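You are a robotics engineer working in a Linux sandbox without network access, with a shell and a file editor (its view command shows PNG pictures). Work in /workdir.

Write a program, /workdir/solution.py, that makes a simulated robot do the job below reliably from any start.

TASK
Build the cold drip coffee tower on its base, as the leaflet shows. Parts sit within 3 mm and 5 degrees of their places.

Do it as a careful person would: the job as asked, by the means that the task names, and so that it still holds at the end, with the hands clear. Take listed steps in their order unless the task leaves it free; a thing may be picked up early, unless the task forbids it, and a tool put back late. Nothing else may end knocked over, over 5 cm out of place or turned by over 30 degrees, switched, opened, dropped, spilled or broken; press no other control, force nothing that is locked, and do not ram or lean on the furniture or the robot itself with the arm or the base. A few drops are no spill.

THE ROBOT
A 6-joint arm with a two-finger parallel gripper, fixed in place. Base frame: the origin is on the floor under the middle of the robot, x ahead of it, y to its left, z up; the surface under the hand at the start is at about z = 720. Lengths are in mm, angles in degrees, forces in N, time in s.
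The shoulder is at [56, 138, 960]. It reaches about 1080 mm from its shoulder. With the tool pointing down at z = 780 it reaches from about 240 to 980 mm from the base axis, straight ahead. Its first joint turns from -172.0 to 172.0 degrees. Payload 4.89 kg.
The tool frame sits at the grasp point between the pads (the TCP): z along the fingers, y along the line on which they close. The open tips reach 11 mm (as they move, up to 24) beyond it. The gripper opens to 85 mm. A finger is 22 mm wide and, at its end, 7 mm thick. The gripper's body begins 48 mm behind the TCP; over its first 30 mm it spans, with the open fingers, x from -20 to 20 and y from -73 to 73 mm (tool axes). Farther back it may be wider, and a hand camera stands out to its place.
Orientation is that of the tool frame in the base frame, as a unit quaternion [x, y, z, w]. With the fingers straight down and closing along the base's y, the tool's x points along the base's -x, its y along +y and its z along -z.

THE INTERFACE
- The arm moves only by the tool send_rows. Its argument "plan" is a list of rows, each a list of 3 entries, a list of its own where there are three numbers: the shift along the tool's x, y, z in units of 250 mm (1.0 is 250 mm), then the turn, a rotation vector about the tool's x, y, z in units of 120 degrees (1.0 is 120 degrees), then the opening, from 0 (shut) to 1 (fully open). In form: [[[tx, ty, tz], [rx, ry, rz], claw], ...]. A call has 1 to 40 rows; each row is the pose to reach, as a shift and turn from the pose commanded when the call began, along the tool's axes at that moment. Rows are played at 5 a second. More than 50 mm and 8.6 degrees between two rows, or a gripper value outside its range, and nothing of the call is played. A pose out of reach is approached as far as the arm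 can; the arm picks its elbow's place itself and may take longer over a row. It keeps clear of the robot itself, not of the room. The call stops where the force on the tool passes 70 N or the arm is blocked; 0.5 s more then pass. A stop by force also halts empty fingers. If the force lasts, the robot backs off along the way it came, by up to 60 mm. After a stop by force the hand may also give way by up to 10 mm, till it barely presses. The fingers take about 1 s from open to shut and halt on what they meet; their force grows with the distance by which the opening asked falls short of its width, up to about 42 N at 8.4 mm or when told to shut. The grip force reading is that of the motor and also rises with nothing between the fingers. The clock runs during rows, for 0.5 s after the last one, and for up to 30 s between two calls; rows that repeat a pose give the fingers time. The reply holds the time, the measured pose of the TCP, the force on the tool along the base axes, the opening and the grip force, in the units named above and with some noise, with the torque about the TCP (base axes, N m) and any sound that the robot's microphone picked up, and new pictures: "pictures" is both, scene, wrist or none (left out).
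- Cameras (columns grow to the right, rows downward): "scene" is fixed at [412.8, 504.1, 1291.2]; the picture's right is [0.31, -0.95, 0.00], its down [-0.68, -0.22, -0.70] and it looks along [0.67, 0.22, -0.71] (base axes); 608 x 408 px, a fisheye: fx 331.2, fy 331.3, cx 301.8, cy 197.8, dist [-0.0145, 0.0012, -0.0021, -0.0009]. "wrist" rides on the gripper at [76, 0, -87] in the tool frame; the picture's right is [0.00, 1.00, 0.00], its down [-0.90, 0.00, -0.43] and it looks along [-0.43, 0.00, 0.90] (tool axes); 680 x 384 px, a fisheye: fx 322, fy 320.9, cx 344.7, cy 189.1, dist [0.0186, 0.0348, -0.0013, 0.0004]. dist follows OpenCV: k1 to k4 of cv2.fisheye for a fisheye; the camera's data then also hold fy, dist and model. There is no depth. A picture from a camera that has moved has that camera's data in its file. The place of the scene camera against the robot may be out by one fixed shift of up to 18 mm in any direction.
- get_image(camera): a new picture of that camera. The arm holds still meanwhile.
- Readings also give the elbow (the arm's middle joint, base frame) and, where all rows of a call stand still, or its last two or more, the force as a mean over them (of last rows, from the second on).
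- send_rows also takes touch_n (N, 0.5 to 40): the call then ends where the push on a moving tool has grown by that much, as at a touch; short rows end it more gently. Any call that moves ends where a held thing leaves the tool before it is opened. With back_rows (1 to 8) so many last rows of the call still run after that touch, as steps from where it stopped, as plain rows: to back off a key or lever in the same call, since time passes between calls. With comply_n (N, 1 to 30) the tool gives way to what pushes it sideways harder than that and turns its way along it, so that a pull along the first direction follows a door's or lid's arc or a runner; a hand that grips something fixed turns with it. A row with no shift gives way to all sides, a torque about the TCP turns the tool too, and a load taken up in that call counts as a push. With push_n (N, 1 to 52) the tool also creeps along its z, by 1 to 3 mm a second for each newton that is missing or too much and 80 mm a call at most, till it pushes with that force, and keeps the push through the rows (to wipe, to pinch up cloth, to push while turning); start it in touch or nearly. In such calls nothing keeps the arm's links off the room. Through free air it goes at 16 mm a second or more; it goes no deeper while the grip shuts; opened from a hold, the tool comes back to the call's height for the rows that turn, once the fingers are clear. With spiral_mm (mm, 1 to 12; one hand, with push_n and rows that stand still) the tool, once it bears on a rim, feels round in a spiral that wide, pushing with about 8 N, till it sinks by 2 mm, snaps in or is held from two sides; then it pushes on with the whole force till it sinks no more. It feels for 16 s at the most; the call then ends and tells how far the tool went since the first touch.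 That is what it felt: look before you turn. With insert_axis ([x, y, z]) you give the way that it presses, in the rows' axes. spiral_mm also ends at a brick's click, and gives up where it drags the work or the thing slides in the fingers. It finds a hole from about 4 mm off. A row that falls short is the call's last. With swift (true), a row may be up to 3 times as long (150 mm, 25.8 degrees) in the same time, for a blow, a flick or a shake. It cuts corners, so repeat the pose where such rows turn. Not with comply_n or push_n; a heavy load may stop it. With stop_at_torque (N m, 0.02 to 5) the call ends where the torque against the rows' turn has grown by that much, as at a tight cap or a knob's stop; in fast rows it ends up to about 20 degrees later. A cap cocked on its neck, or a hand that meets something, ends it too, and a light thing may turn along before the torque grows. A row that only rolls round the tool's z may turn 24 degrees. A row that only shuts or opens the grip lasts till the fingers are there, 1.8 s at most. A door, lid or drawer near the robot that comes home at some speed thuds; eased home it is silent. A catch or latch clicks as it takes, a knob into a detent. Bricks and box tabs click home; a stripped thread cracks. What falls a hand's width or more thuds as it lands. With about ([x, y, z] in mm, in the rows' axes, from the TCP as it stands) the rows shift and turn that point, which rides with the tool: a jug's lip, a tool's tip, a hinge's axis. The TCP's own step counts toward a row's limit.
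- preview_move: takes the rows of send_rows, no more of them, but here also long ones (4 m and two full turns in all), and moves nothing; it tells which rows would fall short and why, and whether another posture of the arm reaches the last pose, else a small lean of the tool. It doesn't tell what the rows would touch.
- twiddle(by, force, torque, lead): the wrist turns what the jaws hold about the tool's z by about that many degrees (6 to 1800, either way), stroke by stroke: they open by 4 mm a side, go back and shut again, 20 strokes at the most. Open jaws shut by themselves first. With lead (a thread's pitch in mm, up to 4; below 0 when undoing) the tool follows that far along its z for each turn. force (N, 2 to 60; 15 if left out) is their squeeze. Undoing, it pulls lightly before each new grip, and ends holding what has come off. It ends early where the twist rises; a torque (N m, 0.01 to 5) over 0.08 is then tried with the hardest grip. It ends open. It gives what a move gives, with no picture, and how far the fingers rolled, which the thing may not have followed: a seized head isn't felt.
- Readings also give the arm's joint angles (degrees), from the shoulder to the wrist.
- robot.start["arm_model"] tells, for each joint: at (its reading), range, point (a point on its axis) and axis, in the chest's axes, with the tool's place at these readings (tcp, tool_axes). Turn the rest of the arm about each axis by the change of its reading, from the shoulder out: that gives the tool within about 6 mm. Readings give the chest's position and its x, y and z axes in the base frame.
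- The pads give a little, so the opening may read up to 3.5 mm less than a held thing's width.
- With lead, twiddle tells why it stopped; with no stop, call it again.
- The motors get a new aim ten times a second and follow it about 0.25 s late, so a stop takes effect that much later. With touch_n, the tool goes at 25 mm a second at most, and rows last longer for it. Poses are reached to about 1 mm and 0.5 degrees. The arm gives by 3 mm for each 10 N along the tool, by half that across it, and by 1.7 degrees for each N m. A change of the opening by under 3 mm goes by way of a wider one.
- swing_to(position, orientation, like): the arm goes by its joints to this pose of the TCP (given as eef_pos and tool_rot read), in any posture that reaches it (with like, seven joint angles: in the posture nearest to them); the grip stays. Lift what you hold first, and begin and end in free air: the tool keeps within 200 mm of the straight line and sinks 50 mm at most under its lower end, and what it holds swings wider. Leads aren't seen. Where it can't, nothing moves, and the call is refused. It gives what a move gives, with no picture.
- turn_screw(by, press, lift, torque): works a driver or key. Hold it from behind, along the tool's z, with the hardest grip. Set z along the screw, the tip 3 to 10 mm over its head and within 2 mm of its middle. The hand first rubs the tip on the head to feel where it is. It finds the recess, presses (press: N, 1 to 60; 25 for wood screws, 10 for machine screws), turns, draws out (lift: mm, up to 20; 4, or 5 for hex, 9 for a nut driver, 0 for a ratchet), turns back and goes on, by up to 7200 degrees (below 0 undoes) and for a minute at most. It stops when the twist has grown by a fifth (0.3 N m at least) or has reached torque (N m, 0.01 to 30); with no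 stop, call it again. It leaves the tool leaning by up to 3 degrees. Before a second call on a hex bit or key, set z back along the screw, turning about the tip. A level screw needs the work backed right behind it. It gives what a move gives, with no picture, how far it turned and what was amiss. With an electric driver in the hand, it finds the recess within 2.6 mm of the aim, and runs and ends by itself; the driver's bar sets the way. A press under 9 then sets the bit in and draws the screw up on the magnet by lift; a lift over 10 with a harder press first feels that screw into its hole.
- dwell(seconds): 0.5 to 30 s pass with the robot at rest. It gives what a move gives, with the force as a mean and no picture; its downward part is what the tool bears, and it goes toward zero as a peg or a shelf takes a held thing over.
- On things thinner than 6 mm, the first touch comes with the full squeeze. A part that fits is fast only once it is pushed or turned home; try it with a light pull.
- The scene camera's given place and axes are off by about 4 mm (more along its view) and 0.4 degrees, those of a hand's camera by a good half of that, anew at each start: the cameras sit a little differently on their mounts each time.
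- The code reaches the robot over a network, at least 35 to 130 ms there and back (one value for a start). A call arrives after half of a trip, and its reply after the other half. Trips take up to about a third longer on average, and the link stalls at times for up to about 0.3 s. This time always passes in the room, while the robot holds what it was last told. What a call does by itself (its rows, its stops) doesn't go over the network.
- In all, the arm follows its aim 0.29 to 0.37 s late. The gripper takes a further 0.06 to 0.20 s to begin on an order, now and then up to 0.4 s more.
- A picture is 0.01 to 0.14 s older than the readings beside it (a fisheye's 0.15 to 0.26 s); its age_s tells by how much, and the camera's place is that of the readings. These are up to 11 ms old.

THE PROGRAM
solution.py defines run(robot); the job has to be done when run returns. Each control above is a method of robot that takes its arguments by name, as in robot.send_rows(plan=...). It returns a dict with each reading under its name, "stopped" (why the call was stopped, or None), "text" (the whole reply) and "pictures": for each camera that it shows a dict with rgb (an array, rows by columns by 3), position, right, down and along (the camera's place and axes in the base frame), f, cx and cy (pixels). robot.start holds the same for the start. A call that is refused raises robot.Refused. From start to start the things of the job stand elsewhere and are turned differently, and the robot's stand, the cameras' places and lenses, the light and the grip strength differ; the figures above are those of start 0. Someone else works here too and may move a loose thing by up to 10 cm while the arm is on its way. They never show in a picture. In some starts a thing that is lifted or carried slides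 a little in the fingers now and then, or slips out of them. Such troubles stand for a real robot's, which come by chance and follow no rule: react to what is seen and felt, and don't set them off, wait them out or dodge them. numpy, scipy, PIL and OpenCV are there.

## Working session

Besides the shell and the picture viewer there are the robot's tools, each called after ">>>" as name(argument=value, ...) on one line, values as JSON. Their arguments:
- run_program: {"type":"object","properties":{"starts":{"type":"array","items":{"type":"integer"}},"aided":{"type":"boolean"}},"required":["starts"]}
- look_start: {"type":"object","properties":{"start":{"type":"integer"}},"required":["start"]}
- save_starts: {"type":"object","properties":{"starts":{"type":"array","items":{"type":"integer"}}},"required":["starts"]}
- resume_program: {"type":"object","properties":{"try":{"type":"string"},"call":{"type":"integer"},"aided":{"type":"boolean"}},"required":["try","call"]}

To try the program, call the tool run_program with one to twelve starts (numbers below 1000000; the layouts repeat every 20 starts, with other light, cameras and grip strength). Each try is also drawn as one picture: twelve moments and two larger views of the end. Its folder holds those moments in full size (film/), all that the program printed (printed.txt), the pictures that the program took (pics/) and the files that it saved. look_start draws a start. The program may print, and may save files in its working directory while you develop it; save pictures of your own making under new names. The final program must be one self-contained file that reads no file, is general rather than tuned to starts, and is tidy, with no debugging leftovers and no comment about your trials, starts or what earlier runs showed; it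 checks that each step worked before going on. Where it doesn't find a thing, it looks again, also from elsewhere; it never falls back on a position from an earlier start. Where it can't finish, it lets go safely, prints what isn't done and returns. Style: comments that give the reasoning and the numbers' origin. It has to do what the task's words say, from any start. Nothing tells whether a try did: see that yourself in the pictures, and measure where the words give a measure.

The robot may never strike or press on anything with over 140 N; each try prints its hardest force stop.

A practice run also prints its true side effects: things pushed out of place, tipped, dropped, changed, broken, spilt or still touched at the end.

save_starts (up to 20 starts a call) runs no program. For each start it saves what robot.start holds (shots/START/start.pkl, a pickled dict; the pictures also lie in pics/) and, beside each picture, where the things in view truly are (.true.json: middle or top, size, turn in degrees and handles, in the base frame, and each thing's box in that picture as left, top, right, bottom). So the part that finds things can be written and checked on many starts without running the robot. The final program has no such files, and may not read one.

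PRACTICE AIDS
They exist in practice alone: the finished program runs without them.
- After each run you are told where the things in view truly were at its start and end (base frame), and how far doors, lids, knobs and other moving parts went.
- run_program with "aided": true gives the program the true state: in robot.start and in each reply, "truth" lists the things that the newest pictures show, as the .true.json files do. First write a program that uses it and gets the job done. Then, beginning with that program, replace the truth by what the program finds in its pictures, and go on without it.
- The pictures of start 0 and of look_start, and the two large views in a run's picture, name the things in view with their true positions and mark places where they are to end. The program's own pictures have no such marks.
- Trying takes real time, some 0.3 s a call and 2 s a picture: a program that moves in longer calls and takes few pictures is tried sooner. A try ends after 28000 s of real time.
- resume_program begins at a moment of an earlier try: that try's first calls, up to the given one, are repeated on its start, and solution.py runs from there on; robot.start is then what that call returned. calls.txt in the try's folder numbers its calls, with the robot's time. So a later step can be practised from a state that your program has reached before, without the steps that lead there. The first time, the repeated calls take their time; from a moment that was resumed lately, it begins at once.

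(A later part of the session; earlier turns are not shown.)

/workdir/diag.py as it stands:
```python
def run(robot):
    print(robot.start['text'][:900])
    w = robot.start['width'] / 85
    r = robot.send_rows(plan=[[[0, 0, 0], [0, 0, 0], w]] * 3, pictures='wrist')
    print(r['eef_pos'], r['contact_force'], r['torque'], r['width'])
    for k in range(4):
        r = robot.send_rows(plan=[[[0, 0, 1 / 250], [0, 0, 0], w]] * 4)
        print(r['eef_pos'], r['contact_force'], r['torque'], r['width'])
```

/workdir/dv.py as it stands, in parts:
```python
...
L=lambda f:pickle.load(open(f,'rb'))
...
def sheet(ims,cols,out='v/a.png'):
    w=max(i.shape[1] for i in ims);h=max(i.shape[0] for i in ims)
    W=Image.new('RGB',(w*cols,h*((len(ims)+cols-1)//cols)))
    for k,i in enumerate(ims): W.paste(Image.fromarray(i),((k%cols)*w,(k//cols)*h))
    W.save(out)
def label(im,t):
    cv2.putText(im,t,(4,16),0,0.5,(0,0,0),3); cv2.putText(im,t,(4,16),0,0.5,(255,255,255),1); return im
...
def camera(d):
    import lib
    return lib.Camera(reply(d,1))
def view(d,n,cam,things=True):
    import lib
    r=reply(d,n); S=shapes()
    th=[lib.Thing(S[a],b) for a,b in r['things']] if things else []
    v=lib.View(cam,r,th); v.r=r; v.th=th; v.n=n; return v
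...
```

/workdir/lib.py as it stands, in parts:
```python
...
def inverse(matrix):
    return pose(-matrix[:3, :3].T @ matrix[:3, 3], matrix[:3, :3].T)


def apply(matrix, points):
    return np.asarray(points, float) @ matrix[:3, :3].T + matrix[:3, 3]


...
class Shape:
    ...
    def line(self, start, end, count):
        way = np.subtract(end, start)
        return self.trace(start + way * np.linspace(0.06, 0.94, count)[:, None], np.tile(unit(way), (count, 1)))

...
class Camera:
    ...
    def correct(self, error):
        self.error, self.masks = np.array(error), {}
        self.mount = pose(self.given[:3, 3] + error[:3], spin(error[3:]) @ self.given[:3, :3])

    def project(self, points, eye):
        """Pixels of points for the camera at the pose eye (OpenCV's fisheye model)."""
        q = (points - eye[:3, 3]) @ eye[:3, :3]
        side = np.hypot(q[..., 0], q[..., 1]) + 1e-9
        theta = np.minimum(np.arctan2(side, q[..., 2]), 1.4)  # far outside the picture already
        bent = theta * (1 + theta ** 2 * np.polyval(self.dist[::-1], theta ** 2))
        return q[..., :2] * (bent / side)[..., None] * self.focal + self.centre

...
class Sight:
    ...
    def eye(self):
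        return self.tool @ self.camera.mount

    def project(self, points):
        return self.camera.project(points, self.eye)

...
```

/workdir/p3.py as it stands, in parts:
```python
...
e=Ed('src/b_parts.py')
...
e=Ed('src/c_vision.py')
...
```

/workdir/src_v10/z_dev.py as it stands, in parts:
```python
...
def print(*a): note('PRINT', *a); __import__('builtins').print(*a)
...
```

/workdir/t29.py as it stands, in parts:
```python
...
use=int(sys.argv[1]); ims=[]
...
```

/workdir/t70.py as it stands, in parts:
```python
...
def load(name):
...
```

>>> resume_program(try="031_start243", call=219, aided=true)

```text
start 243: the program ran to its end; ended at 407 s after 5 calls; force stops 0; side effects: tower leaflet is still touched; picture: runs/032_start243/film.png
truly, at the start (base frame, mm): tower base middle [645.0, 252.0, 737.0], turned -38.0 degrees; pale post middle [436.0, 331.0, 786.0], turned -45.0 degrees; pale post middle [509.0, 331.0, 786.0], turned -45.0 degrees; pale post middle [509.0, 404.0, 786.0], turned -45.0 degrees; pale post middle [583.0, 404.0, 786.0], turned -45.0 degrees; holed deck middle [723.0, 380.0, 737.0], turned -45.0 degrees; dark post middle [472.0, 294.0, 786.0], turned -45.0 degrees; dark post middle [472.0, 368.0, 786.0], turned -45.0 degrees; dark post middle [546.0, 368.0, 786.0], turned -45.0 degrees; dark post middle [546.0, 441.0, 786.0], turned -45.0 degrees; holed deck middle [833.0, 270.0, 737.0], turned -45.0 degrees; catch glass middle [711.0, -74.0, 753.0], turned -163.0 degrees; cork ring middle [791.0, 166.0, 727.0], turned 136.0 degrees; coffee chamber middle [549.0, 135.0, 758.0], turned 122.0 degrees; drip spreader middle [426.0, 409.0, 740.0], turned 133.0 degrees; water reservoir middle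 [687.0, 102.0, 757.0], turned 137.0 degrees
truly, at the end (base frame, mm): tower base middle [645.0, 252.0, 737.0], turned -38.0 degrees; pale post middle [659.0, 190.0, 797.0], turned -45.0 degrees; pale post middle [631.0, 314.0, 797.0], turned -30.0 degrees; pale post middle [581.0, 251.0, 797.0], turned -30.0 degrees; pale post middle [709.0, 252.0, 797.0], turned -30.0 degrees; holed deck middle [723.0, 381.0, 737.0], turned -45.0 degrees; dark post middle [472.0, 294.0, 786.0], turned -45.0 degrees; dark post middle [472.0, 368.0, 786.0], turned -45.0 degrees; dark post middle [546.0, 368.0, 786.0], turned -45.0 degrees; dark post middle [546.0, 441.0, 786.0], turned -45.0 degrees; holed deck middle [833.0, 270.0, 737.0], turned -45.0 degrees; catch glass middle [646.0, 252.0, 767.0], turned -132.0 degrees; cork ring middle [645.0, 252.0, 801.0], turned 136.0 degrees; coffee chamber middle [549.0, 135.0, 758.0], turned 122.0 degrees; drip spreader middle [426.0, 409.0, 740.0], turned 133.0 degrees; water reservoir middle [687.0, 102.0, 757.0], turned 137.0 degrees
t: 400.4
eef_pos: [747.6, 405.4, 753.5]
tool_rot: [0.383, 0.924, -0.001, 0.0]
contact_force: [-0.6, 0.2, -0.1]
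torque: [-0.02, -0.02, 0.0]
width: 55.7
grip_force: 0.1
joint angles: [20.9, 55.9, 0.0, 65.3, 121.1, 90.1, 66.0]
elbow: [385.1, 131.4, 1199.7]
joints allow a turn about the tool's z of: [110.0, -240.0]
chest position: [-0.2, -0.2, 960.0]
chest axes: [[1.0, 0.0, 0.0], [0.0, 1.0, 0.0], [0.0, 0.0, 1.0]]
stopped in row 7: the force on the tool changed by as much as was asked; the commanded pose now lies on the row's line, as far along as the tool got
[747.5, 405.4, 753.6] [-1.1, 0.2, -0.4] [0.01, 0.01, 0.01] 55.7
[747.5, 405.3, 753.2] [-0.2, -0.3, 1.6] [0.03, -0.02, 0.01] 55.7
[747.2, 404.9, 752.0] [0.0, -0.8, 2.3] [0.05, -0.02, -0.01] 55.7
[747.0, 404.8, 751.8] [-0.9, -0.4, 1.8] [0.09, -0.03, 0.0] 55.7
[747.5, 405.8, 750.9] [-0.3, -1.2, 2.8] [0.05, -0.07, -0.03] 55.6
```

```bash
cd /workdir && cp solution.py diag.py && cp final_d.py solution.py
```

```text
(no output)
```

```bash
cd /workdir && grep -n -i "leaflet" src/[a-e]_*.py; sed -n 628,707p solution.py; sed -n 1257,1330p solution.py; sed -n 1420,1432p solution.py
```

```text
src/a_head.py:1:"""Build the cold drip tower, in the leaflet's order, with the wrist camera and touch.
src/b_parts.py:179:# Our leaflet, the next kit's to its left, and the window sill in the gap; z runs up the sheets.
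src/b_parts.py:180:LEAFLETS = (Shape('leaflets', clear=True).fill(0, 320, half=(210, 40), y=40)
src/e_task.py:449:        """Enter the base, the decks and the posts, with what holds them and the leaflets behind."""
src/e_task.py:459:        # The decks lie in a row on two rails, and the leaflet leans back 28 degrees behind them.
src/e_task.py:466:        change = search(views, LEAFLETS, sheets, {0: (-90, 90, 4), 1: (-30, 30, 2.5), 5: (-8, 8, 1)}, foot)
src/e_task.py:467:        note('leaflet', change, agreement(views, LEAFLETS, nudged(sheets, change, foot)))  # DEV
src/e_task.py:470:        self.fixtures = [self.socket, self.rack, self.rails, Thing(LEAFLETS, nudged(sheets, change, foot))]
src/e_task.py:584:        shape, known = part.shape, [t for t in self.things() if t.shape not in (RACK, LEAFLETS)]
src/e_task.py:985:        """The leaflet's steps. Each seat is where the part's foot comes to lie on its support."""
# Link lengths from robot.start["arm_model"]: upper arm, forearm, the wrist's offset to the
# left of the arm's plane, the wrist's middle link, and from the last joint to the TCP.
UPPER_ARM, FOREARM, OFFSET, WRIST, HAND = 425, 392, 134, 100, 242
LINK_RADIUS = 48  # the wrist's housings measure about 42; the rest is margin
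MAST = (-260, -55)  # from the shoulder: where preview_move finds the robot's body behind the elbow


def hand_spheres(width):
    """The hand as spheres (x, y, z, radius) in the tool frame; the fingers as bare points."""
    tip, pad = tip_reach(width), width / 2
    half = [(x, pad + out, tip - back, 0) for x in (-11, 0, 11)
            for out, back in ((0, 0), (7, 0), (0, 13), (11.5, 13), (11.5, 26), (11.5, 40))]
    half += [(x, pad + 19, tip - 55, 14) for x in (-5, 5)]
    half += [(0, 22, -70, 22), (0, 38 + width / 5, -70, 22)]
    middle = [(0, 0, -70, 22), (0, 0, -112, 46), (0, 0, -155, 48), (45, 0, -110, 28), (78, 0, -102, 32)]
    return np.array(half + [(x, -y, z, r) for x, y, z, r in half] + middle)


class Arm:
    """Moves the hand, and tells where it has room to."""

    def __init__(self, robot):
        self.robot, self.reply = robot, robot.start
        self.aim = self.tool  # the pose last commanded, from which rows count
        self.opening = 85
        self.shoulder = np.add(robot.start['chest position'], robot.start['arm_model']['point'][0])

    @property
    def tool(self):
        return reading_pose(self.reply)

    @property
    def width(self):
        return self.reply['width']

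    def plane(self, tool):
        """Heading of the arm's plane for this pose of the tool."""
        out = apply(tool, (0, 0, -HAND)) - self.shoulder
        return heading(out) - np.degrees(np.arcsin(OFFSET / max(np.hypot(*out[:2]), OFFSET)))

    def links(self, tool, spare=0):
        """Points along wrist and forearm in the start's posture; None where that can't reach
        with so many mm to spare."""
        wrist, left = apply(tool, (0, 0, -HAND)), turn('z', self.plane(tool))[:, 1]
        back = np.cross(left, tool[:3, 2])
        bend = wrist + WRIST * unit(back)
        span = bend - OFFSET * left - self.shoulder
        length = np.linalg.norm(span)
        # Keep off the stretched and the folded elbow, the wrist's singularity and the roll's stop.
        if (not 190 + spare < length < UPPER_ARM + FOREARM - 8 - spare or np.linalg.norm(back) < 0.35 + spare / 200
                or np.hypot(*(wrist - self.shoulder)[:2]) < 230 + spare
                or angle_between(back, tool[:3, 0]) > 166 - spare / 2):
            return None
        along = (UPPER_ARM ** 2 - FOREARM ** 2 + length ** 2) / (2 * length)
        elbow = along * unit(span) + np.sqrt(UPPER_ARM ** 2 - along ** 2) * np.cross(unit(span), left)
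        if np.linalg.norm((elbow + OFFSET * left)[:2] - MAST) < 118 + spare:
            return None
        joints = [apply(tool, (0, 0, 45 - HAND)), wrist, bend, self.shoulder + span, self.shoulder + elbow]
        return np.vstack([np.linspace(a, b, n) for a, b, n in zip(joints, joints[1:], (2, 3, 4, 9))])

    def room(self, tools, width, things, table, load=None, spare=0):
        """The least gap to the things over these poses; load: points (tool frame) of what is held.
        The fingers and the load may come right down to the table. A pose that is only just in
        reach, without so many mm to spare, counts as a gap of 1."""
        hand, spheres, most = hand_spheres(width), [], np.inf
        if load is not None:
            hand = np.vstack([hand, np.c_[load, np.zeros(len(load))]])
        for tool in tools:
            links = self.links(tool, spare)
            if links is None:
                links, most = self.links(tool), 1
            if links is None:
                return -np.inf
            spheres += [np.c_[apply(tool, hand[:, :3]), hand[:, 3]], np.c_[links, np.full(len(links), LINK_RADIUS)]]
        centres, radii = np.split(np.vstack(spheres), [3], 1)
        heights = centres[:, 2:] - radii - table
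        gaps = [heights[(radii > 0) | (heights < -2.5)]]
        gaps += [thing.distance(centres) - radii[:, 0] for thing in things]
        return min(most, *(gap.min() for gap in gaps))

    def find_kit(self, views):
        """Enter the base, the decks and the posts, with what holds them and the leaflets behind."""
        for view in views:
            view.screen([])
        chart = Chart(views, WORKTOP, 2, 130)
        found = [entry for shape, count in ((BASE, 1), (FULL_RACK, 1), (DECK, 2))
                 for entry in self.candidates(chart, shape)[:count]]
        if len(found) < 4 or min(score for score, _ in found) < LIKELY:
            return False
        base, rack, *decks = (place for _, place in found)
        # The decks lie in a row on two rails, and the leaflet leans back 28 degrees behind them.
        middle = (decks[0][:3, 3] + decks[1][:3, 3]) / 2
        row = pose((*middle[:2], self.table), decks[0][:3, :3])
        if row[:3, 1] @ (middle - self.arm.shoulder) < 0:
            row = row @ pose(rotation=turn('z', 180))
        foot = row @ pose((0, 68, 0))
        sheets = foot @ pose(rotation=turn('x', -28))
        change = search(views, LEAFLETS, sheets, {0: (-90, 90, 4), 1: (-30, 30, 2.5), 5: (-8, 8, 1)}, foot)
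        self.base, self.rack, self.rails = Thing(BASE, base), Thing(RACK, rack), Thing(RAILS, row)
        self.socket = Thing(SOCKET, rack @ pose((*RACK_SOCKET, 0)))
        self.fixtures = [self.socket, self.rack, self.rails, Thing(LEAFLETS, nudged(sheets, change, foot))]
        self.loose = [Thing(DECK, place) for place in decks]
        self.loose += [Thing(DARK_POST, rack @ pose((*slot, RACK_TOP))) for slot in RACK_SLOTS]
        self.built = [self.base]
        for view in views:
            view.screen(self.things())
        return True

    def find_loose(self, views):
        """Enter the small parts, the clearest first; gives the shapes that were not found."""
        self.loose = [t for t in self.loose if t.shape not in LOOSE]
        for view in views:
            view.screen(self.things())
        chart, missing = Chart(views, WORKTOP, 2, 90), set(LOOSE)
        found = [(score, shape, place) for shape in LOOSE for score, place in self.candidates(chart, shape)]
        for score, shape, place in sorted(found, key=lambda entry: -entry[0]):
            if shape in missing and score > LIKELY and not self.taken(shape, place):
                self.loose.append(Thing(shape, place))
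                missing.remove(shape)
        return missing

    def calibrate(self, views):
        """The camera's mount is a few mm out, the fits less than one. Views of a deck from three
        sides and two heights show by how much, once the fingers have felt how high it lies.
        False if the views can't be brought to agree."""
        decks = [t for t in self.loose if t.shape is DECK]
        deck = min(decks, key=lambda t: np.linalg.norm(t.pose[:3, 3] - self.arm.shoulder))
        close = [self.look_down(deck, height, [yaw])[0]
                 for yaw, height in ((-120, 150), (-120, 70), (0, 70), (0, 150), (120, 150), (120, 70))]
        tips = [deck.pose @ pose((0, 0, DECK.height() + tip_reach(85)), down(yaw)) for yaw in (90, -90)]
        tool = self.best_of(tips, 85, [deck])[1]
        self.travel(shifted(tool, 35 * UP))
        felt = self.arm.feel(shifted(tool, -15 * UP))
        error = self.arm.tool[2, 3] - tool[2, 3]
        self.rise(50)
        if not felt:
            return False
        if abs(error) > 1.5:  # a touch tells the height to about 1 mm
            self.table += error
            for thing in self.things():
                thing.pose = shifted(thing.pose, error * UP)
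        calibrate(self.camera, views + close, decks)
        return all(agreement([view], DECK, deck.pose, [deck]) > FAINT for view in close)

    def sort_posts(self):
        """Tell the four pale posts from the dark ones by their shoulders, which are 12 mm lower."""
        views = self.look_down(self.rack, 175, (100, 0, -100))
        self.measure(self.rack, views)
        self.socket.pose = self.rack.pose @ pose((*RACK_SOCKET, 0))
        posts = [t for t in self.loose if t.shape in POSTS]
        for post, slot in zip(posts, RACK_SLOTS):
            post.pose = self.rack.pose @ pose((*slot, RACK_TOP))
        paleness = [agreement(views, PALE_POST, t.pose, [t]) - agreement(views, DARK_POST, t.pose, [t]) for t in posts]
        for k in np.argsort(paleness)[4:]:
            if other.distance(part.hull()).min() < 90 and not self.measure(other, views):
                self.find_again(other, views)

    # ---- taking

    def best_of(self, tools, width, apart_from=()):
        """Of poses to come down on, the one with most room, as (room, pose). 12 mm are room
        enough; then the one with the wrist nearest to the middle of its roll is best. Reach is
        kept spare for the corrections that closer looks will bring."""
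        tools = sorted(tools, key=lambda t: abs(self.arm.stance(t)[6]))
        best = (-np.inf, tools[0])
        for tool in tools:
            for heights in (0, HOVER), np.arange(0, HOVER + FINE, FINE):  # the ends alone rule most out
```

View /workdir/runs/032_start243/film.png

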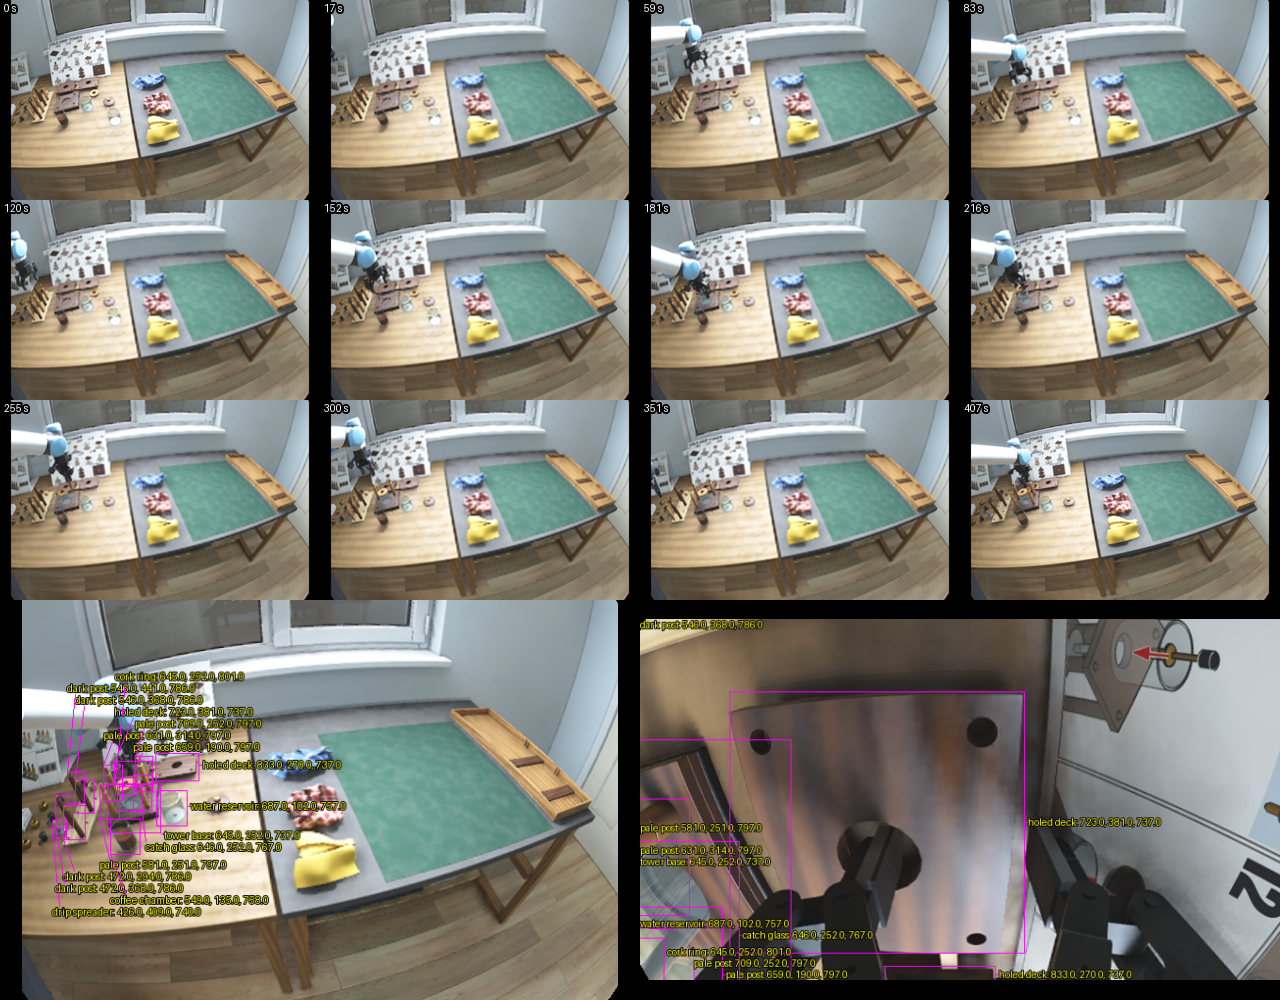

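```bash
cd /workdir && sed -n 176,186p src/b_parts.py; grep -n "def fill" -A14 src/b_parts.py; cat replay.py; python3 - <<'E'
import json,glob,numpy as np
for s in range(20):
    T={}
    D=[]
    for f in glob.glob(f'shots/{s}/pics/*.true.json'):
        j=json.load(open(f))
        j=j if isinstance(j,list) else j.get('things',j)
        for t in j:
            if 'leaflet' in t['name']: T[t['name']]=t
            if t['name']=='holed deck': D.append(t)
    if s==0: print(T)
    t=T.get('tower leaflet')
    if t and D:
        a=np.radians(D[0]['yaw']); y=np.array([-np.sin(a),np.cos(a),0])
        print(s,t['yaw'],D[0]['yaw'],round((np.array(t['centre'])-D[0]['centre'])@y,1),t.get('size'))
    else: print(s,list(T),len(D))
E
grep -h "leaflet" runs/*/log.txt | tail -40
```

```text
    FULL_RACK.rod(8.3, RACK_TOP, 104, *slot).ring(8.3, RACK_TOP, *slot).pin(110, 122, *slot).ring(3.9, 120, *slot)
    RACK.fill(RACK_TOP, 24, 4, x=slot[0], y=slot[1])
RAILS = Shape('rails').fill(0, RAIL_TOP, half=(135, 4), y=25).fill(0, RAIL_TOP, half=(135, 4), y=-25)
# Our leaflet, the next kit's to its left, and the window sill in the gap; z runs up the sheets.
LEAFLETS = (Shape('leaflets', clear=True).fill(0, 320, half=(210, 40), y=40)
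            .fill(0, 320, half=(215, 40), x=-615, y=40).fill(0, 320, half=(100, 10), x=-305, y=80)
            .line((-210, 0, 1), (210, 0, 1), 14)
            .line((-210, 0, 0), (-210, 0, 280), 11).line((210, 0, 0), (210, 0, 280), 11))
PUMP = (Shape('pump head', marks=((black, 24),))  # of the next kit, which stands beside the rack
        .rod(12.5, 0, 25).ring(12.5, 24).fill(0, 25, half=(13, 3), x=25)
        .line((13, 3, 21), (35, 3, 21), 8).line((13, -3, 21), (35, -3, 21), 8))
47:    def fill(self, bottom, top, radius=0, half=(0, 0), x=0, y=0):
48-        self.solids = np.vstack([self.solids, (x, y, *half, radius, bottom, top)])
49-        return self
50-
51-    def rod(self, radius, bottom, top, x=0, y=0):
52-        """An upright cylinder; the sides of its outline depend on where it is seen from."""
53-        self.walls.append((x, y, radius, bottom, top))
54-        return self.fill(bottom, top, radius, x=x, y=y)
55-
56-    def pin(self, bottom, top, x=0, y=0):
57-        """A brass pin with a small chamfer."""
58-        return self.rod(3.9, bottom, top - 1.5, x, y).ring(2.9, top, x, y).fill(top - 1.5, top, 2.9, x=x, y=y)
59-
60-    def board(self, half, bottom, top):
61-        corners = np.array([(half[0] * a, half[1] * b, top) for a, b in ((1, 1), (-1, 1), (-1, -1), (1, -1))])
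# replay the pictures of an unaided try through the dev build: python3 replay.py 021_start112 LASTCALL [srcdir]
import sys,os,glob,json,re,pickle,numpy as np
from PIL import Image
name,last=sys.argv[1],int(sys.argv[2]); srcdir=sys.argv[3] if len(sys.argv)>3 else 'src'; d=os.path.abspath('runs/'+name)
G={'__name__':'sol'}; exec(compile(''.join(open(f).read() for f in sorted(glob.glob(srcdir+'/[a-z]_*.py'))),'sol','exec'),G); globals().update({k:v for k,v in G.items() if k not in ('print','__name__')})
st=pickle.load(open(f'shots/{int(name.split("start")[1])%20}/start.pkl','rb'))
def pic(n):
    j=json.load(open(f'{d}/pics/{n:03d}_wrist.json')); j['rgb']=np.array(Image.open(f'{d}/pics/{n:03d}_wrist.png').convert('RGB')); return j
ns=sorted(int(re.search(r'(\d+)_wrist',f)[1]) for f in glob.glob(d+'/pics/*_wrist.png')); P={n:picture_pose(json.load(open(f'{d}/pics/{n:03d}_wrist.json'))) for n in ns}; ns=[n for n,m in zip(ns[1:],ns[2:]+[0]) if not(0<m-n<=2 and np.abs(P[n]-P[m]).max()<3)]
given=inverse(reading_pose(st))@picture_pose(st['pictures']['wrist'])
st['pictures']['wrist']=pic(0); t=picture_pose(pic(0))@inverse(given); st['eef_pos'],st['tool_rot']=t[:3,3],Rotation.from_matrix(t[:3,:3]).as_quat()
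class R:
    Refused=KeyError
    def __init__(s): s.start=st; s.p=reading_pose(st); s.w=85
    def preview_move(s,plan): return dict(text='every row is in reach')
    def send_rows(s,plan,pictures=None,touch_n=None):
        t,r,c=plan[-1]; b=G['STATE'].get('b'); out={}
        s.p=b.arm.aim@pose(np.array(t)*250,spin(np.array(r)*120))
        s.w=c*85 if c>0 else s.gw
        return dict(stopped=None,text='',t=0,grip_force=0,contact_force=0,eef_pos=s.p[:3,3],tool_rot=Rotation.from_matrix(s.p[:3,:3]).as_quat(),width=s.w)
robot=R(); B=G['Builder']; init=B.__init__
def i2(s,r): init(s,r); G['STATE']['b']=G['STATE']['builder']=s; G['STATE']['seen']=[]
B.__init__=i2
def picture(arm):
    n=ns.pop(0)
    if n>last: raise SystemExit
    p=pic(n); t=picture_pose(p)@inverse(given); G['STATE']['calls']=n
    off=np.linalg.norm(t[:3,3]-arm.aim[:3,3])
    if off>3: G['note']('OFF',off)
    return dict(arm.reply,eef_pos=t[:3,3],tool_rot=Rotation.from_matrix(t[:3,:3]).as_quat(),pictures={'wrist':p})
G['Arm'].picture=picture
feel=G['Arm'].feel
def f2(arm,goal,*a):
    if not G['STATE'].get('felt'): G['STATE']['felt']=1; feel(arm,shifted(goal,15*UP)); return True
    return feel(arm,goal,*a)
G['Arm'].feel=f2
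ap=B.approach
def a2(s,part,seat): o=ap(s,part,seat); robot.gw=o.width-1.5; return o
B.approach=a2
def ins(s,goal,seat,tries):
    ok=np.linalg.norm(picture_pose(pic(ns[0]))[:2,3]-(goal@given)[:2,3])<12
    if G['STATE']['calls'] in FAIL: ok=False
    G['note']('INSERT seat',seat.pose[:3,3],'tool',goal[:3,3],ok); s.go(shifted(goal,0 if ok else (seat.entry+5)*UP)); return ok
FAIL=eval(os.environ.get('FAIL','[]'))
B.insert=ins
os.makedirs('rep/'+name,exist_ok=True); os.chdir('rep/'+name); os.system('rm -f *')
G['run'](robot)
{}
0 [] 4
1 [] 4
2 [] 4
3 [] 4
4 [] 4
5 [] 4
6 [] 4
7 [] 4
8 [] 4
9 [] 4
10 [] 4
11 [] 4
12 [] 4
13 [] 4
14 [] 4
15 [] 4
16 [] 4
17 [] 4
18 [] 4
19 [] 4
[21 v7] leaflet [14.   7.5  0.   0.   0.   0. ] 0.74
[43 v13] leaflet [14.  5.  0.  0.  0. -1.] 0.70
[22 v7] leaflet [-18.  15.   0.   0.   0.   1.] 0.81
[45 v13] leaflet [-18.   12.5   0.    0.    0.    0. ] 0.75
[21 v7] leaflet [-18.   17.5   0.    0.    0.   -3. ] 0.79
[43 v13] leaflet [-18.   17.5   0.    0.    0.   -3. ] 0.78
[21 v7] leaflet [2. 0. 0. 0. 0. 0.] 0.64
[44 v13] leaflet [-2.  0.  0.  0.  0.  0.] 0.68
[21 v7] leaflet [-2.  0.  0.  0.  0.  0.] 0.75
[43 v13] leaflet [2. 0. 0. 0. 0. 0.] 0.72
[21 v7] leaflet [18.  5.  0.  0.  0.  0.] 0.73
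[43 v13] leaflet [14.  5.  0.  0.  0. -1.] 0.68
[21 v7] leaflet [-18.   12.5   0.    0.    0.    0. ] 0.78
[46 v13] leaflet [-18.   12.5   0.    0.    0.    0. ] 0.76
[21 v7] leaflet [-18.   17.5   0.    0.    0.   -3. ] 0.84
[43 v13] leaflet [-18.   17.5   0.    0.    0.   -3. ] 0.81
[21 v7] leaflet [-2.  0.  0.  0.  0.  0.] 0.69
[43 v13] leaflet [2. 0. 0. 0. 0. 0.] 0.67
[21 v7] leaflet [6.  2.5 0.  0.  0.  1. ] 0.69
[43 v13] leaflet [6.  2.5 0.  0.  0.  1. ] 0.72
[23 v7] leaflet [10.   2.5  0.   0.   0.   1. ] 0.68
[45 v13] leaflet [10.   2.5  0.   0.   0.   1. ] 0.71
[24 v7] leaflet [26.  22.5  0.   0.   0.   6. ] 0.77
[46 v13] leaflet [22.  22.5  0.   0.   0.   6. ] 0.78
[22 v7] leaflet [-2.  -2.5  0.   0.   0.  -1. ] 0.66
[44 v13] leaflet [2. 0. 0. 0. 0. 0.] 0.65
[21 v7] leaflet [62.  5.  0.  0.  0. -1.] 0.74
[43 v13] leaflet [62.   2.5  0.   0.   0.  -2. ] 0.69
[21 v7] leaflet [2. 0. 0. 0. 0. 0.] 0.59
[46 v13] leaflet [ 2.  -2.5  0.   0.   0.   0. ] 0.63
[23 v7] leaflet [-2.  -2.5  0.   0.   0.  -1. ] 0.61
[48 v13] leaflet [-2.  0.  0.  0.  0.  0.] 0.65
[21 v7] leaflet [14.  17.5  0.   0.   0.  -4. ] 0.74
[43 v13] leaflet [18.  17.5  0.   0.   0.  -4. ] 0.73
[21 v7] leaflet [-2.  0.  0.  0.  0.  0.] 0.66
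[43 v13] leaflet [ 2.  -2.5  0.   0.   0.   0. ] 0.60
[21 v7] leaflet [-2.  0.  0.  0.  0.  0.] 0.67
[43 v13] leaflet [2. 0. 0. 0. 0. 0.] 0.61
[21 v7] leaflet [-2.  -2.5  0.   0.   0.   0. ] 0.61
[43 v13] leaflet [ 2.  -2.5  0.   0.   0.   0. ] 0.62
```

```bash
cd /workdir && nproc; (timeout 500 python3 replay.py 031_start243 250 > /dev/null 2>&1 & timeout 500 python3 replay.py 031_start242 330 >/dev/null 2>&1; wait); for s in 243 242; do grep -E "leaflet|OFF" rep/031_start$s/log.txt | head; tail -12 rep/031_start$s/log.txt | cut -c1-170; ls rep/031_start$s | grep -v "^v" | tr '\n' ' '; done; sed -n 80,120p src/z_dev.py; grep -h -E "plan deck|take deck" runs/02[2-9]*/log.txt | cut -c1-120 | tail -30
```

```text
2
[26 v7] leaflet [6. 0. 0. 0. 0. 1.] 0.74
[35 v8] OFF 3.44
[53 v13] leaflet [6.  2.5 0.  0.  0.  1. ] 0.72
[204 v44] OFF 3.15
[214 v46] OFF 3.96
[230 v51] hold 0.72 [ 0.7 -0.5  0.2  0.5  0.2 -0. ] w 15.50 
[230 v51]  fit base 1 0.67 moved [-0.1  0.   0. ] [ 0.  0. -0.] 
[234 v52] hold 0.70 [-0.  -0.   0.2 -0.  -0.1 -0. ] w 15.50 
[234 v52] INSERT seat [660.  188.7 741. ] tool [660.7 189.2 827.3] True
[243 v54] inspect pale post 0.74 [ 0.3  0.4  0.   0.  -0.   0. ] k0.74 m0.74 
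[243 v54] STEP 6 deck t 0
[243 v54] take deck [723.6 379.7 732. ] yaw,pitch [-45.   0.] open 55 room 6.27
[247 v55] spot deck 0.83 [724.2 380.4 732. ] tilt 0.00 
[249 v56]  fit deck 1 0.80 moved [ 0.1 -0.   0. ] [0. 0. 0.] 
[249 v56]  fit deck 2 0.85 moved [-0.1  0.   0. ] [ 0.  0. -0.] 
[252 v56] grip 37.50 0 miss [0. 0. 0.] F 0
[253 v56] put 18.16 [-38.2   0. ]
fits.pkl log.txt moves.pkl state00.pkl state01.pkl state02.pkl state03.pkl state04.pkl state05.pkl state06.pkl [27 v7] leaflet [ 2.  -2.5  0.   0.   0.   0. ] 0.64
[57 v13] leaflet [-2.  0.  0.  0.  0.  0.] 0.66
[117 v24] OFF 3.31
[149 v29] OFF 140.10
[169 v31] OFF 144.84
[173 v32] OFF 139.64
[243 v45] OFF 4.50
[252 v46] OFF 4.17
[270 v50] OFF 14.27
[285 v52] OFF 123.80
[324 v60] put 93.59 [  0.  -15.7]
[327 v60] OFF 409.17
[327 v61]   follow pale post k0.10 m0.16 [-0.4  0.1 -8.5  0.2  0.5 -0. ] kept [ 0.1  0.1  0.   0.2  0.  -0. ]
[327 v61] hold 0.10 [ 0.1  0.1  0.   0.2  0.  -0. ] w 15.50 
[327 v61] INSERT seat [481.2 135.4 720. ] tool [476.8 135.6 816.7] False
[329 v61] put 87.73 [ 45.  -15.7]
[329 v61] OFF 447.28
[329 v62]   follow pale post k-0.02 m0.24 [ 0.2 -0.1  3.2 -0.5 20.5  0. ] kept [-0.  -0.3 -0.1 -0.1  0.1  0. ]
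[329 v62] hold 0.24 [ 0.2 -0.1  3.2 -0.5 20.5  0. ] w 15.50 
[329 v62] INSERT seat [216.5 401.  720. ] tool [213.2 398.  816.7] False
[331 v62] PRINT Stopped: there is no room to set the pale post down. Not fitted: pale post, pale post, lower deck, coffee chamber, drip spreader, dark post, dark post, da
[331 v62] put 15.73 [ 59.1 -15.7]
fits.pkl log.txt moves.pkl state00.pkl state01.pkl state02.pkl state03.pkl state04.pkl               **{n: [(t.shape.name, t.pose) for t in getattr(self, n)] for n in ('fixtures', 'loose', 'built')})
    pickle.dump(st, open(f'state{k:02d}.pkl', 'wb')); note('STEP', k, shape.name, 't', self.arm.reply['t'])
    if INJECT and INJECT.get('stop', 99) < k: raise Stuck('drill over')
    if INJECT and INJECT.get('flip') and shape in DISCS: dev_flip(self, shape)
    if INJECT and INJECT.get('flip') == 2 and shape is CORK:
        dev_flip(self, LID)
        try: self.stand_up(self.next_part(LID))
        except Setback as e: print('lid drill', e)
    if INJECT:
        rng = np.random.default_rng(int(abs(self.base.pose[0, 3]) * 1000) + k)
        STATE['drop'] = None if rng.random() > INJECT.get(shape.name, 0) else int(rng.integers(3, 6) if rng.random() < (0.3 if shape in POSTS else 0.6) else rng.integers(7, 11))
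        STATE['takes'], STATE['skip'] = 0, int(shape is VALVE and rng.random() < 0.7)
        try: return real_fit(self, shape, seat)
        except Stuck as e:
            note('FAILED', e, truth_now(STATE['part'])); STATE['drop'] = None
            raise
    return real_fit(self, shape, seat)
def dev_flip(self, shape):
    part = self.next_part(shape); self.spot(part, self.look_down(part, 130, (90, -90)), 120, rests(shape, self.table)[:1])
    w, z = (64, 8.2) if shape is LID else (58.6, 10.8)
    fake = Shape('fake'); fake.solids = shape.solids.copy(); fake.solids[:, 5:] = 2 * z - shape.solids[:, :4:-1]
    GRIPS[fake] = LYING_GRIPS[fake] = Grip(w, z - 2, 2); LIES_ON[fake] = ((2 * z, 20), (2 * z, 0))
    part.shape, part.pose = fake, part.pose @ pose(2 * z * UP, turn('y', 180))
    self.find_again = self.measure = lambda *a, **k: True; self.check_hold = self.look
    try:
        stands = [Brink(fake, s.pose) for s in self.clearings(part, True)][::-1]
        stand = max(stands, key=lambda s: min(self.plan(part, s).room, 5))
        self.take(part, stand); self.put(stand)
    except Setback as e: print('no flip', e)
    del self.find_again, self.measure, self.check_hold
    part.shape = shape; STATE['seen'] = []; self.seek(part); note('FLIPPED', shape.name, angle_between(part.pose[:3, 2], UP), truth_now(part))
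real_take = Builder.take
def dev_take(self, part, seat):
    STATE['takes'] = STATE.get('takes', 0) + 1
    return real_take(self, part, seat)
Builder.take = dev_take
real_next = Builder.next_part
def dev_next(self, shape):
    STATE['part'] = real_next(self, shape); return STATE['part']
Builder.next_part = dev_next
Builder.fit = dev_fit
[224 v60] take deck [833.  269.7 732. ] yaw,pitch [135.   0.] open 55 room 15.52
[257 v68] take deck [828.1 254.  732. ] yaw,pitch [-44.   0.] open 47 room 8.71
[447 v117] take deck [722.9 380.2 732. ] yaw,pitch [135.   0.] open 55 room 15.64
[279 v71] take deck [779.2 457.5 732. ] yaw,pitch [-44.5   0. ] open 55 room 11.08
[485 v124] take deck [890.2 348.1 732. ] yaw,pitch [135.5  -8. ] open 55 room 7.51
[518 v132] take deck [881.8 346.2 732. ] yaw,pitch [133.1  -8. ] open 55 room 5.72
[226 v60] take deck [796.  431.7 732. ] yaw,pitch [-45.9   0. ] open 55 room 15.33
[417 v109] take deck [904.3 319.7 732. ] yaw,pitch [134.2  -8. ] open 55 room 3.14
[452 v117] take deck [890.1 320.6 732. ] yaw,pitch [136.3  -8. ] open 55 room 2.82
[239 v64] take deck [687.6 384.4 732. ] yaw,pitch [-42.   0.] open 55 room 15.51
[445 v117] take deck [803.5 280.1 732. ] yaw,pitch [-42.   0.] open 55 room 9.62
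[476 v125] take deck [803.2 286.8 732. ] yaw,pitch [-41.9   0. ] open 55 room 9.93
[419 v109] take deck [687.7 415.9 732. ] yaw,pitch [134.9   0. ] open 55 room 15.81
[453 v117] take deck [668.4 408.3 732. ] yaw,pitch [-45.3   0. ] open 47 room 4.77
[643 v166] take deck [797.5 305.7 732. ] yaw,pitch [-45.1   0. ] open 55 room 5.38
[208 v54] take deck [675.2 542.4 732. ] yaw,pitch [-40.8   0. ] open 55 room 15.51
[380 v96] take deck [793.3 440.5 732. ] yaw,pitch [-40.8   0. ] open 55 room 15.48
[205 v54] take deck [722.8 522.1 732. ] yaw,pitch [135.   0.] open 55 room 15.33
[379 v96] take deck [833.  411.8 732. ] yaw,pitch [134.9 -16. ] open 55 room 10.46
[217 v57] take deck [616.7 486.5 732. ] yaw,pitch [-45.   0.] open 55 room 5.50
[390 v99] take deck [726.8 376.2 732. ] yaw,pitch [-45.   0.] open 55 room 5.51
[220 v57] take deck [510.7 451.3 732. ] yaw,pitch [135.   0.] open 55 room 8.68
[399 v99] take deck [620.9 340.9 732. ] yaw,pitch [-45.   0.] open 47 room 6.15
```

```bash
cd /workdir && cat dv.py; grep -n "class View" -A32 src/c_vision.py | head -80; grep -n "class Camera" -A24 src/c_vision.py; grep -n "def tip_reach" -A4 src/*.py;  grep -n "def distance" -A10 src/b_parts.py
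```

```text
# dev helpers
import pickle,glob,time,sys,cv2,numpy as np
from PIL import Image
np.set_printoptions(suppress=True,precision=2,linewidth=200)
L=lambda f:pickle.load(open(f,'rb'))
def overlay(view,items,centre=None,size=160,zoom=3,rgb=None):
    from lib import apply
    im=np.clip(view.image if rgb is None else rgb,0,255).astype(np.uint8)
    pts=[view.project(apply(p,view.edges(s,p,a)[0])) for s,p,a in items]
    if centre is None:
        allp=np.vstack(pts); centre=(allp.min(0)+allp.max(0))/2 if len(allp) else np.array([340,190])
    M=np.array([[zoom,0,size*zoom/2-centre[0]*zoom],[0,zoom,size*zoom/2-centre[1]*zoom]],float)
    out=cv2.warpAffine(im,M,(int(size*zoom),int(size*zoom)),flags=cv2.INTER_CUBIC)
    for P,col in zip(pts,[(0,255,0),(255,0,255),(0,255,255),(255,0,0)]*5):
        for u in P: cv2.circle(out,tuple(np.round((M[:,:2]@u+M[:,2])*8).astype(int)),7,col,-1,cv2.LINE_AA,3)
    return out
def sheet(ims,cols,out='v/a.png'):
    w=max(i.shape[1] for i in ims);h=max(i.shape[0] for i in ims)
    W=Image.new('RGB',(w*cols,h*((len(ims)+cols-1)//cols)))
    for k,i in enumerate(ims): W.paste(Image.fromarray(i),((k%cols)*w,(k//cols)*h))
    W.save(out)
def label(im,t):
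    cv2.putText(im,t,(4,16),0,0.5,(0,0,0),3); cv2.putText(im,t,(4,16),0,0.5,(255,255,255),1); return im
def shapes():
    import lib
    return {v.name:v for v in vars(lib).values() if isinstance(v,lib.Shape)}
def reply(d,n):
    r=L(f'{d}/v{n:03d}.pkl'); p=r['pictures']['wrist']; p['rgb']=cv2.imdecode(p['rgb'],cv2.IMREAD_COLOR); return r
def camera(d):
    import lib
    return lib.Camera(reply(d,1))
def view(d,n,cam,things=True):
    import lib
    r=reply(d,n); S=shapes()
    th=[lib.Thing(S[a],b) for a,b in r['things']] if things else []
    v=lib.View(cam,r,th); v.r=r; v.th=th; v.n=n; return v
def stream(f):
    out=[]
    with open(f,'rb') as h:
        while True:
            try: out.append(pickle.load(h))
            except EOFError: return out
def own(v,name,place):
    c=[t for t in v.th if t.shape.name==name]
    return [min(c,key=lambda t:np.linalg.norm(t.pose[:3,3]-place[:3,3]))] if c else []
103:class View(Sight):
104-    """A picture that was taken."""
105-
106-    def __init__(self, camera, reply, things=()):
107-        picture = reply['pictures']['wrist']
108-        # The picture's axes carry one digit more than the tool's quaternion.
109-        tool = pose(reply['eef_pos'], picture_pose(picture)[:3, :3] @ camera.given[:3, :3].T)
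110-        super().__init__(camera, tool, reply['width'], [t for t in things if not t.shape.clear])
111-        self.image = cv2.GaussianBlur(picture['rgb'].astype(np.float32), (0, 0), 0.7)
112-        directions = edge_directions(self.image, EDGE)
113-        self.directions = np.dstack([directions.real, directions.imag]).astype(np.float32)
114-
115-    def keep_news(self, earlier, things, table):
116-        """Ignore these things, and all that an earlier view from about here showed just so."""
117-        points = self.eye[:3, 3] * (1, 1, 0) + [(250, 0, table), (-125, 215, table), (-125, -215, table)]
118-        warp = cv2.getAffineTransform(*(view.project(points).astype(np.float32) for view in (earlier, self)))
119-        old, slack = cv2.warpAffine(earlier.image, warp, self.camera.size[::-1]), np.ones((5, 5))
120-        old *= np.median((self.image + 1) / (old + 1), (0, 1))  # the exposure follows the scene
121-        changed = np.maximum(self.image - cv2.dilate(old, slack), cv2.erode(old, slack) - self.image).max(2) > 6 * EDGE
122-        self.free = self.free * cv2.dilate(changed.astype(np.float32), np.ones((21, 21)))
123-        for thing in things:
124-            for corners in np.split(thing.hull(), len(thing.shape.solids)):
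125-                self.camera.blank(self.free, corners, self.eye)
126-
127-
128-def sample(layer, pixels):
129-    pixels = pixels.astype(np.float32)
130-    return cv2.remap(layer, pixels[..., 0], pixels[..., 1], cv2.INTER_LINEAR)
131-
132-
133-# ---------------------------------------------------------------- finding shapes
134-
135-EDGE = 2.5  # grey levels per pixel that count as half an edge; grain and wood stay below it
19:class Camera:
20-    """The wrist camera's lens, and its mount on the tool: as given, and as calibrated."""
21-
22-    def __init__(self, start):
23-        picture = start['pictures']['wrist']
24-        self.focal = np.array([picture['f'], picture['fy']])
25-        self.centre = np.array([picture['cx'], picture['cy']])
26-        self.dist, self.size = picture['dist'], picture['rgb'].shape[:2]
27-        self.given = inverse(reading_pose(start)) @ picture_pose(picture)
28-        self.correct(np.zeros(6))
29-
30-    def correct(self, error):
31-        self.error, self.masks = np.array(error), {}
32-        self.mount = pose(self.given[:3, 3] + error[:3], spin(error[3:]) @ self.given[:3, :3])
33-
34-    def project(self, points, eye):
35-        """Pixels of points for the camera at the pose eye (OpenCV's fisheye model)."""
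36-        q = (points - eye[:3, 3]) @ eye[:3, :3]
37-        side = np.hypot(q[..., 0], q[..., 1]) + 1e-9
38-        theta = np.minimum(np.arctan2(side, q[..., 2]), 1.4)  # far outside the picture already
39-        bent = theta * (1 + theta ** 2 * np.polyval(self.dist[::-1], theta ** 2))
40-        return q[..., :2] * (bent / side)[..., None] * self.focal + self.centre
41-
42-    def blank(self, mask, corners, eye):
43-        """Zero a mask where a convex solid with these corners shows, and 3 pixels round it."""
src/c_vision.py:5:def tip_reach(width):
src/c_vision.py-6-    """How far the fingertips stand beyond the TCP (measured by touching the table)."""
src/c_vision.py-7-    return np.interp(width, [0, 10, 25, 40, 55, 70, 85], [23.8, 24.2, 23.8, 22.5, 19.8, 16.1, 11.1])
src/c_vision.py-8-
src/c_vision.py-9-
105:    def distance(self, points):
106-        """Signed distance of points (own frame) from the nearest solid."""
107-        flat = self.beside(points[:, None, :2])
108-        tall = np.maximum(self.solids[:, 5] - points[:, 2:], points[:, 2:] - self.solids[:, 6])
109-        outside = np.hypot(np.maximum(flat, 0), np.maximum(tall, 0))
110-        return (outside + np.minimum(np.maximum(flat, tall), 0)).min(1)
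111-
112-    def hides(self, eye, points, grow):
113-        """Which sight lines pass through the solids, these grown by so many mm."""
114-        start, way = points[:, None], (eye - points)[:, None] + 1e-9
115-        levels = [(self.solids[:, k] + g - start[..., 2]) / way[..., 2] for k, g in ((5, -grow), (6, grow))]
--
135:    def distance(self, points):
136-        return self.shape.distance(apply(inverse(self.pose), points))
137-
138-    def hides(self, eye, points):
139-        local = inverse(self.pose)
140-        return self.shape.hides(apply(local, eye), apply(local, points), 1.5)
141-
142-
143-# The kit's sizes, measured in close wrist pictures and by touch.
144-CORNERS = [(50, 40), (-50, 40), (-50, -40), (50, -40)]  # pins of the base, holes of a deck
145-BASE_TOP, RECESS_FLOOR, RACK_TOP, RAIL_TOP = 21, 14, 10, 12
```

```bash
cd /workdir && cat > t70.py <<'E'
# rectify views on horizontal planes in the deck's frame: where do the leaflet's foot lines agree?
from dv import *
from lib import *
import matplotlib; matplotlib.use('Agg'); import matplotlib.pyplot as plt
d=sys.argv[1]; st=L(d+'/state06.pkl'); cam=camera(d); cam.correct(st['error'])
decks=[p for n,p in st['loose'] if n=='deck']; row=[p for n,p in st['fixtures'] if n=='rails'][0]; lf=[p for n,p in st['fixtures'] if n=='leaflets'][0]
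print('model foot',(inverse(row)@lf)[:3,3],[(inverse(row)@k)[:3,3] for k in decks])
ims=[]
for n in map(int,sys.argv[2:]):
    v=view(d,n,cam); e=apply(inverse(row),v.eye[:3,3]); 
    X,Y=np.meshgrid(np.arange(-200,-60,0.25),np.arange(110,40,-0.25)); P=np.dstack([X,Y,0*X+12])
    px=v.project(apply(row,P.reshape(-1,3))).reshape(*X.shape,2)
    im=cv2.remap(v.r['pictures']['wrist']['rgb'],px[...,0].astype('f4'),px[...,1].astype('f4'),cv2.INTER_CUBIC)
    for y in range(50,110,10): cv2.line(im,(0,(110-y)*4),(12,(110-y)*4),(255,0,0)); cv2.putText(im,str(y),(14,(110-y)*4+4),0,.4,(255,0,0))
    ims.append(label(im,f'{n} eye {e.round()}'))
sheet(ims,3)
E
sed -i '/matplotlib/d' t70.py; python3 t70.py rep/031_start243 8 9 10 11 12 13 55 56 14
```

```text
model foot [ 6.  70.5  0. ] [array([77.91,  0.02, 12.  ]), array([-77.91,  -0.02,  12.  ])]
```

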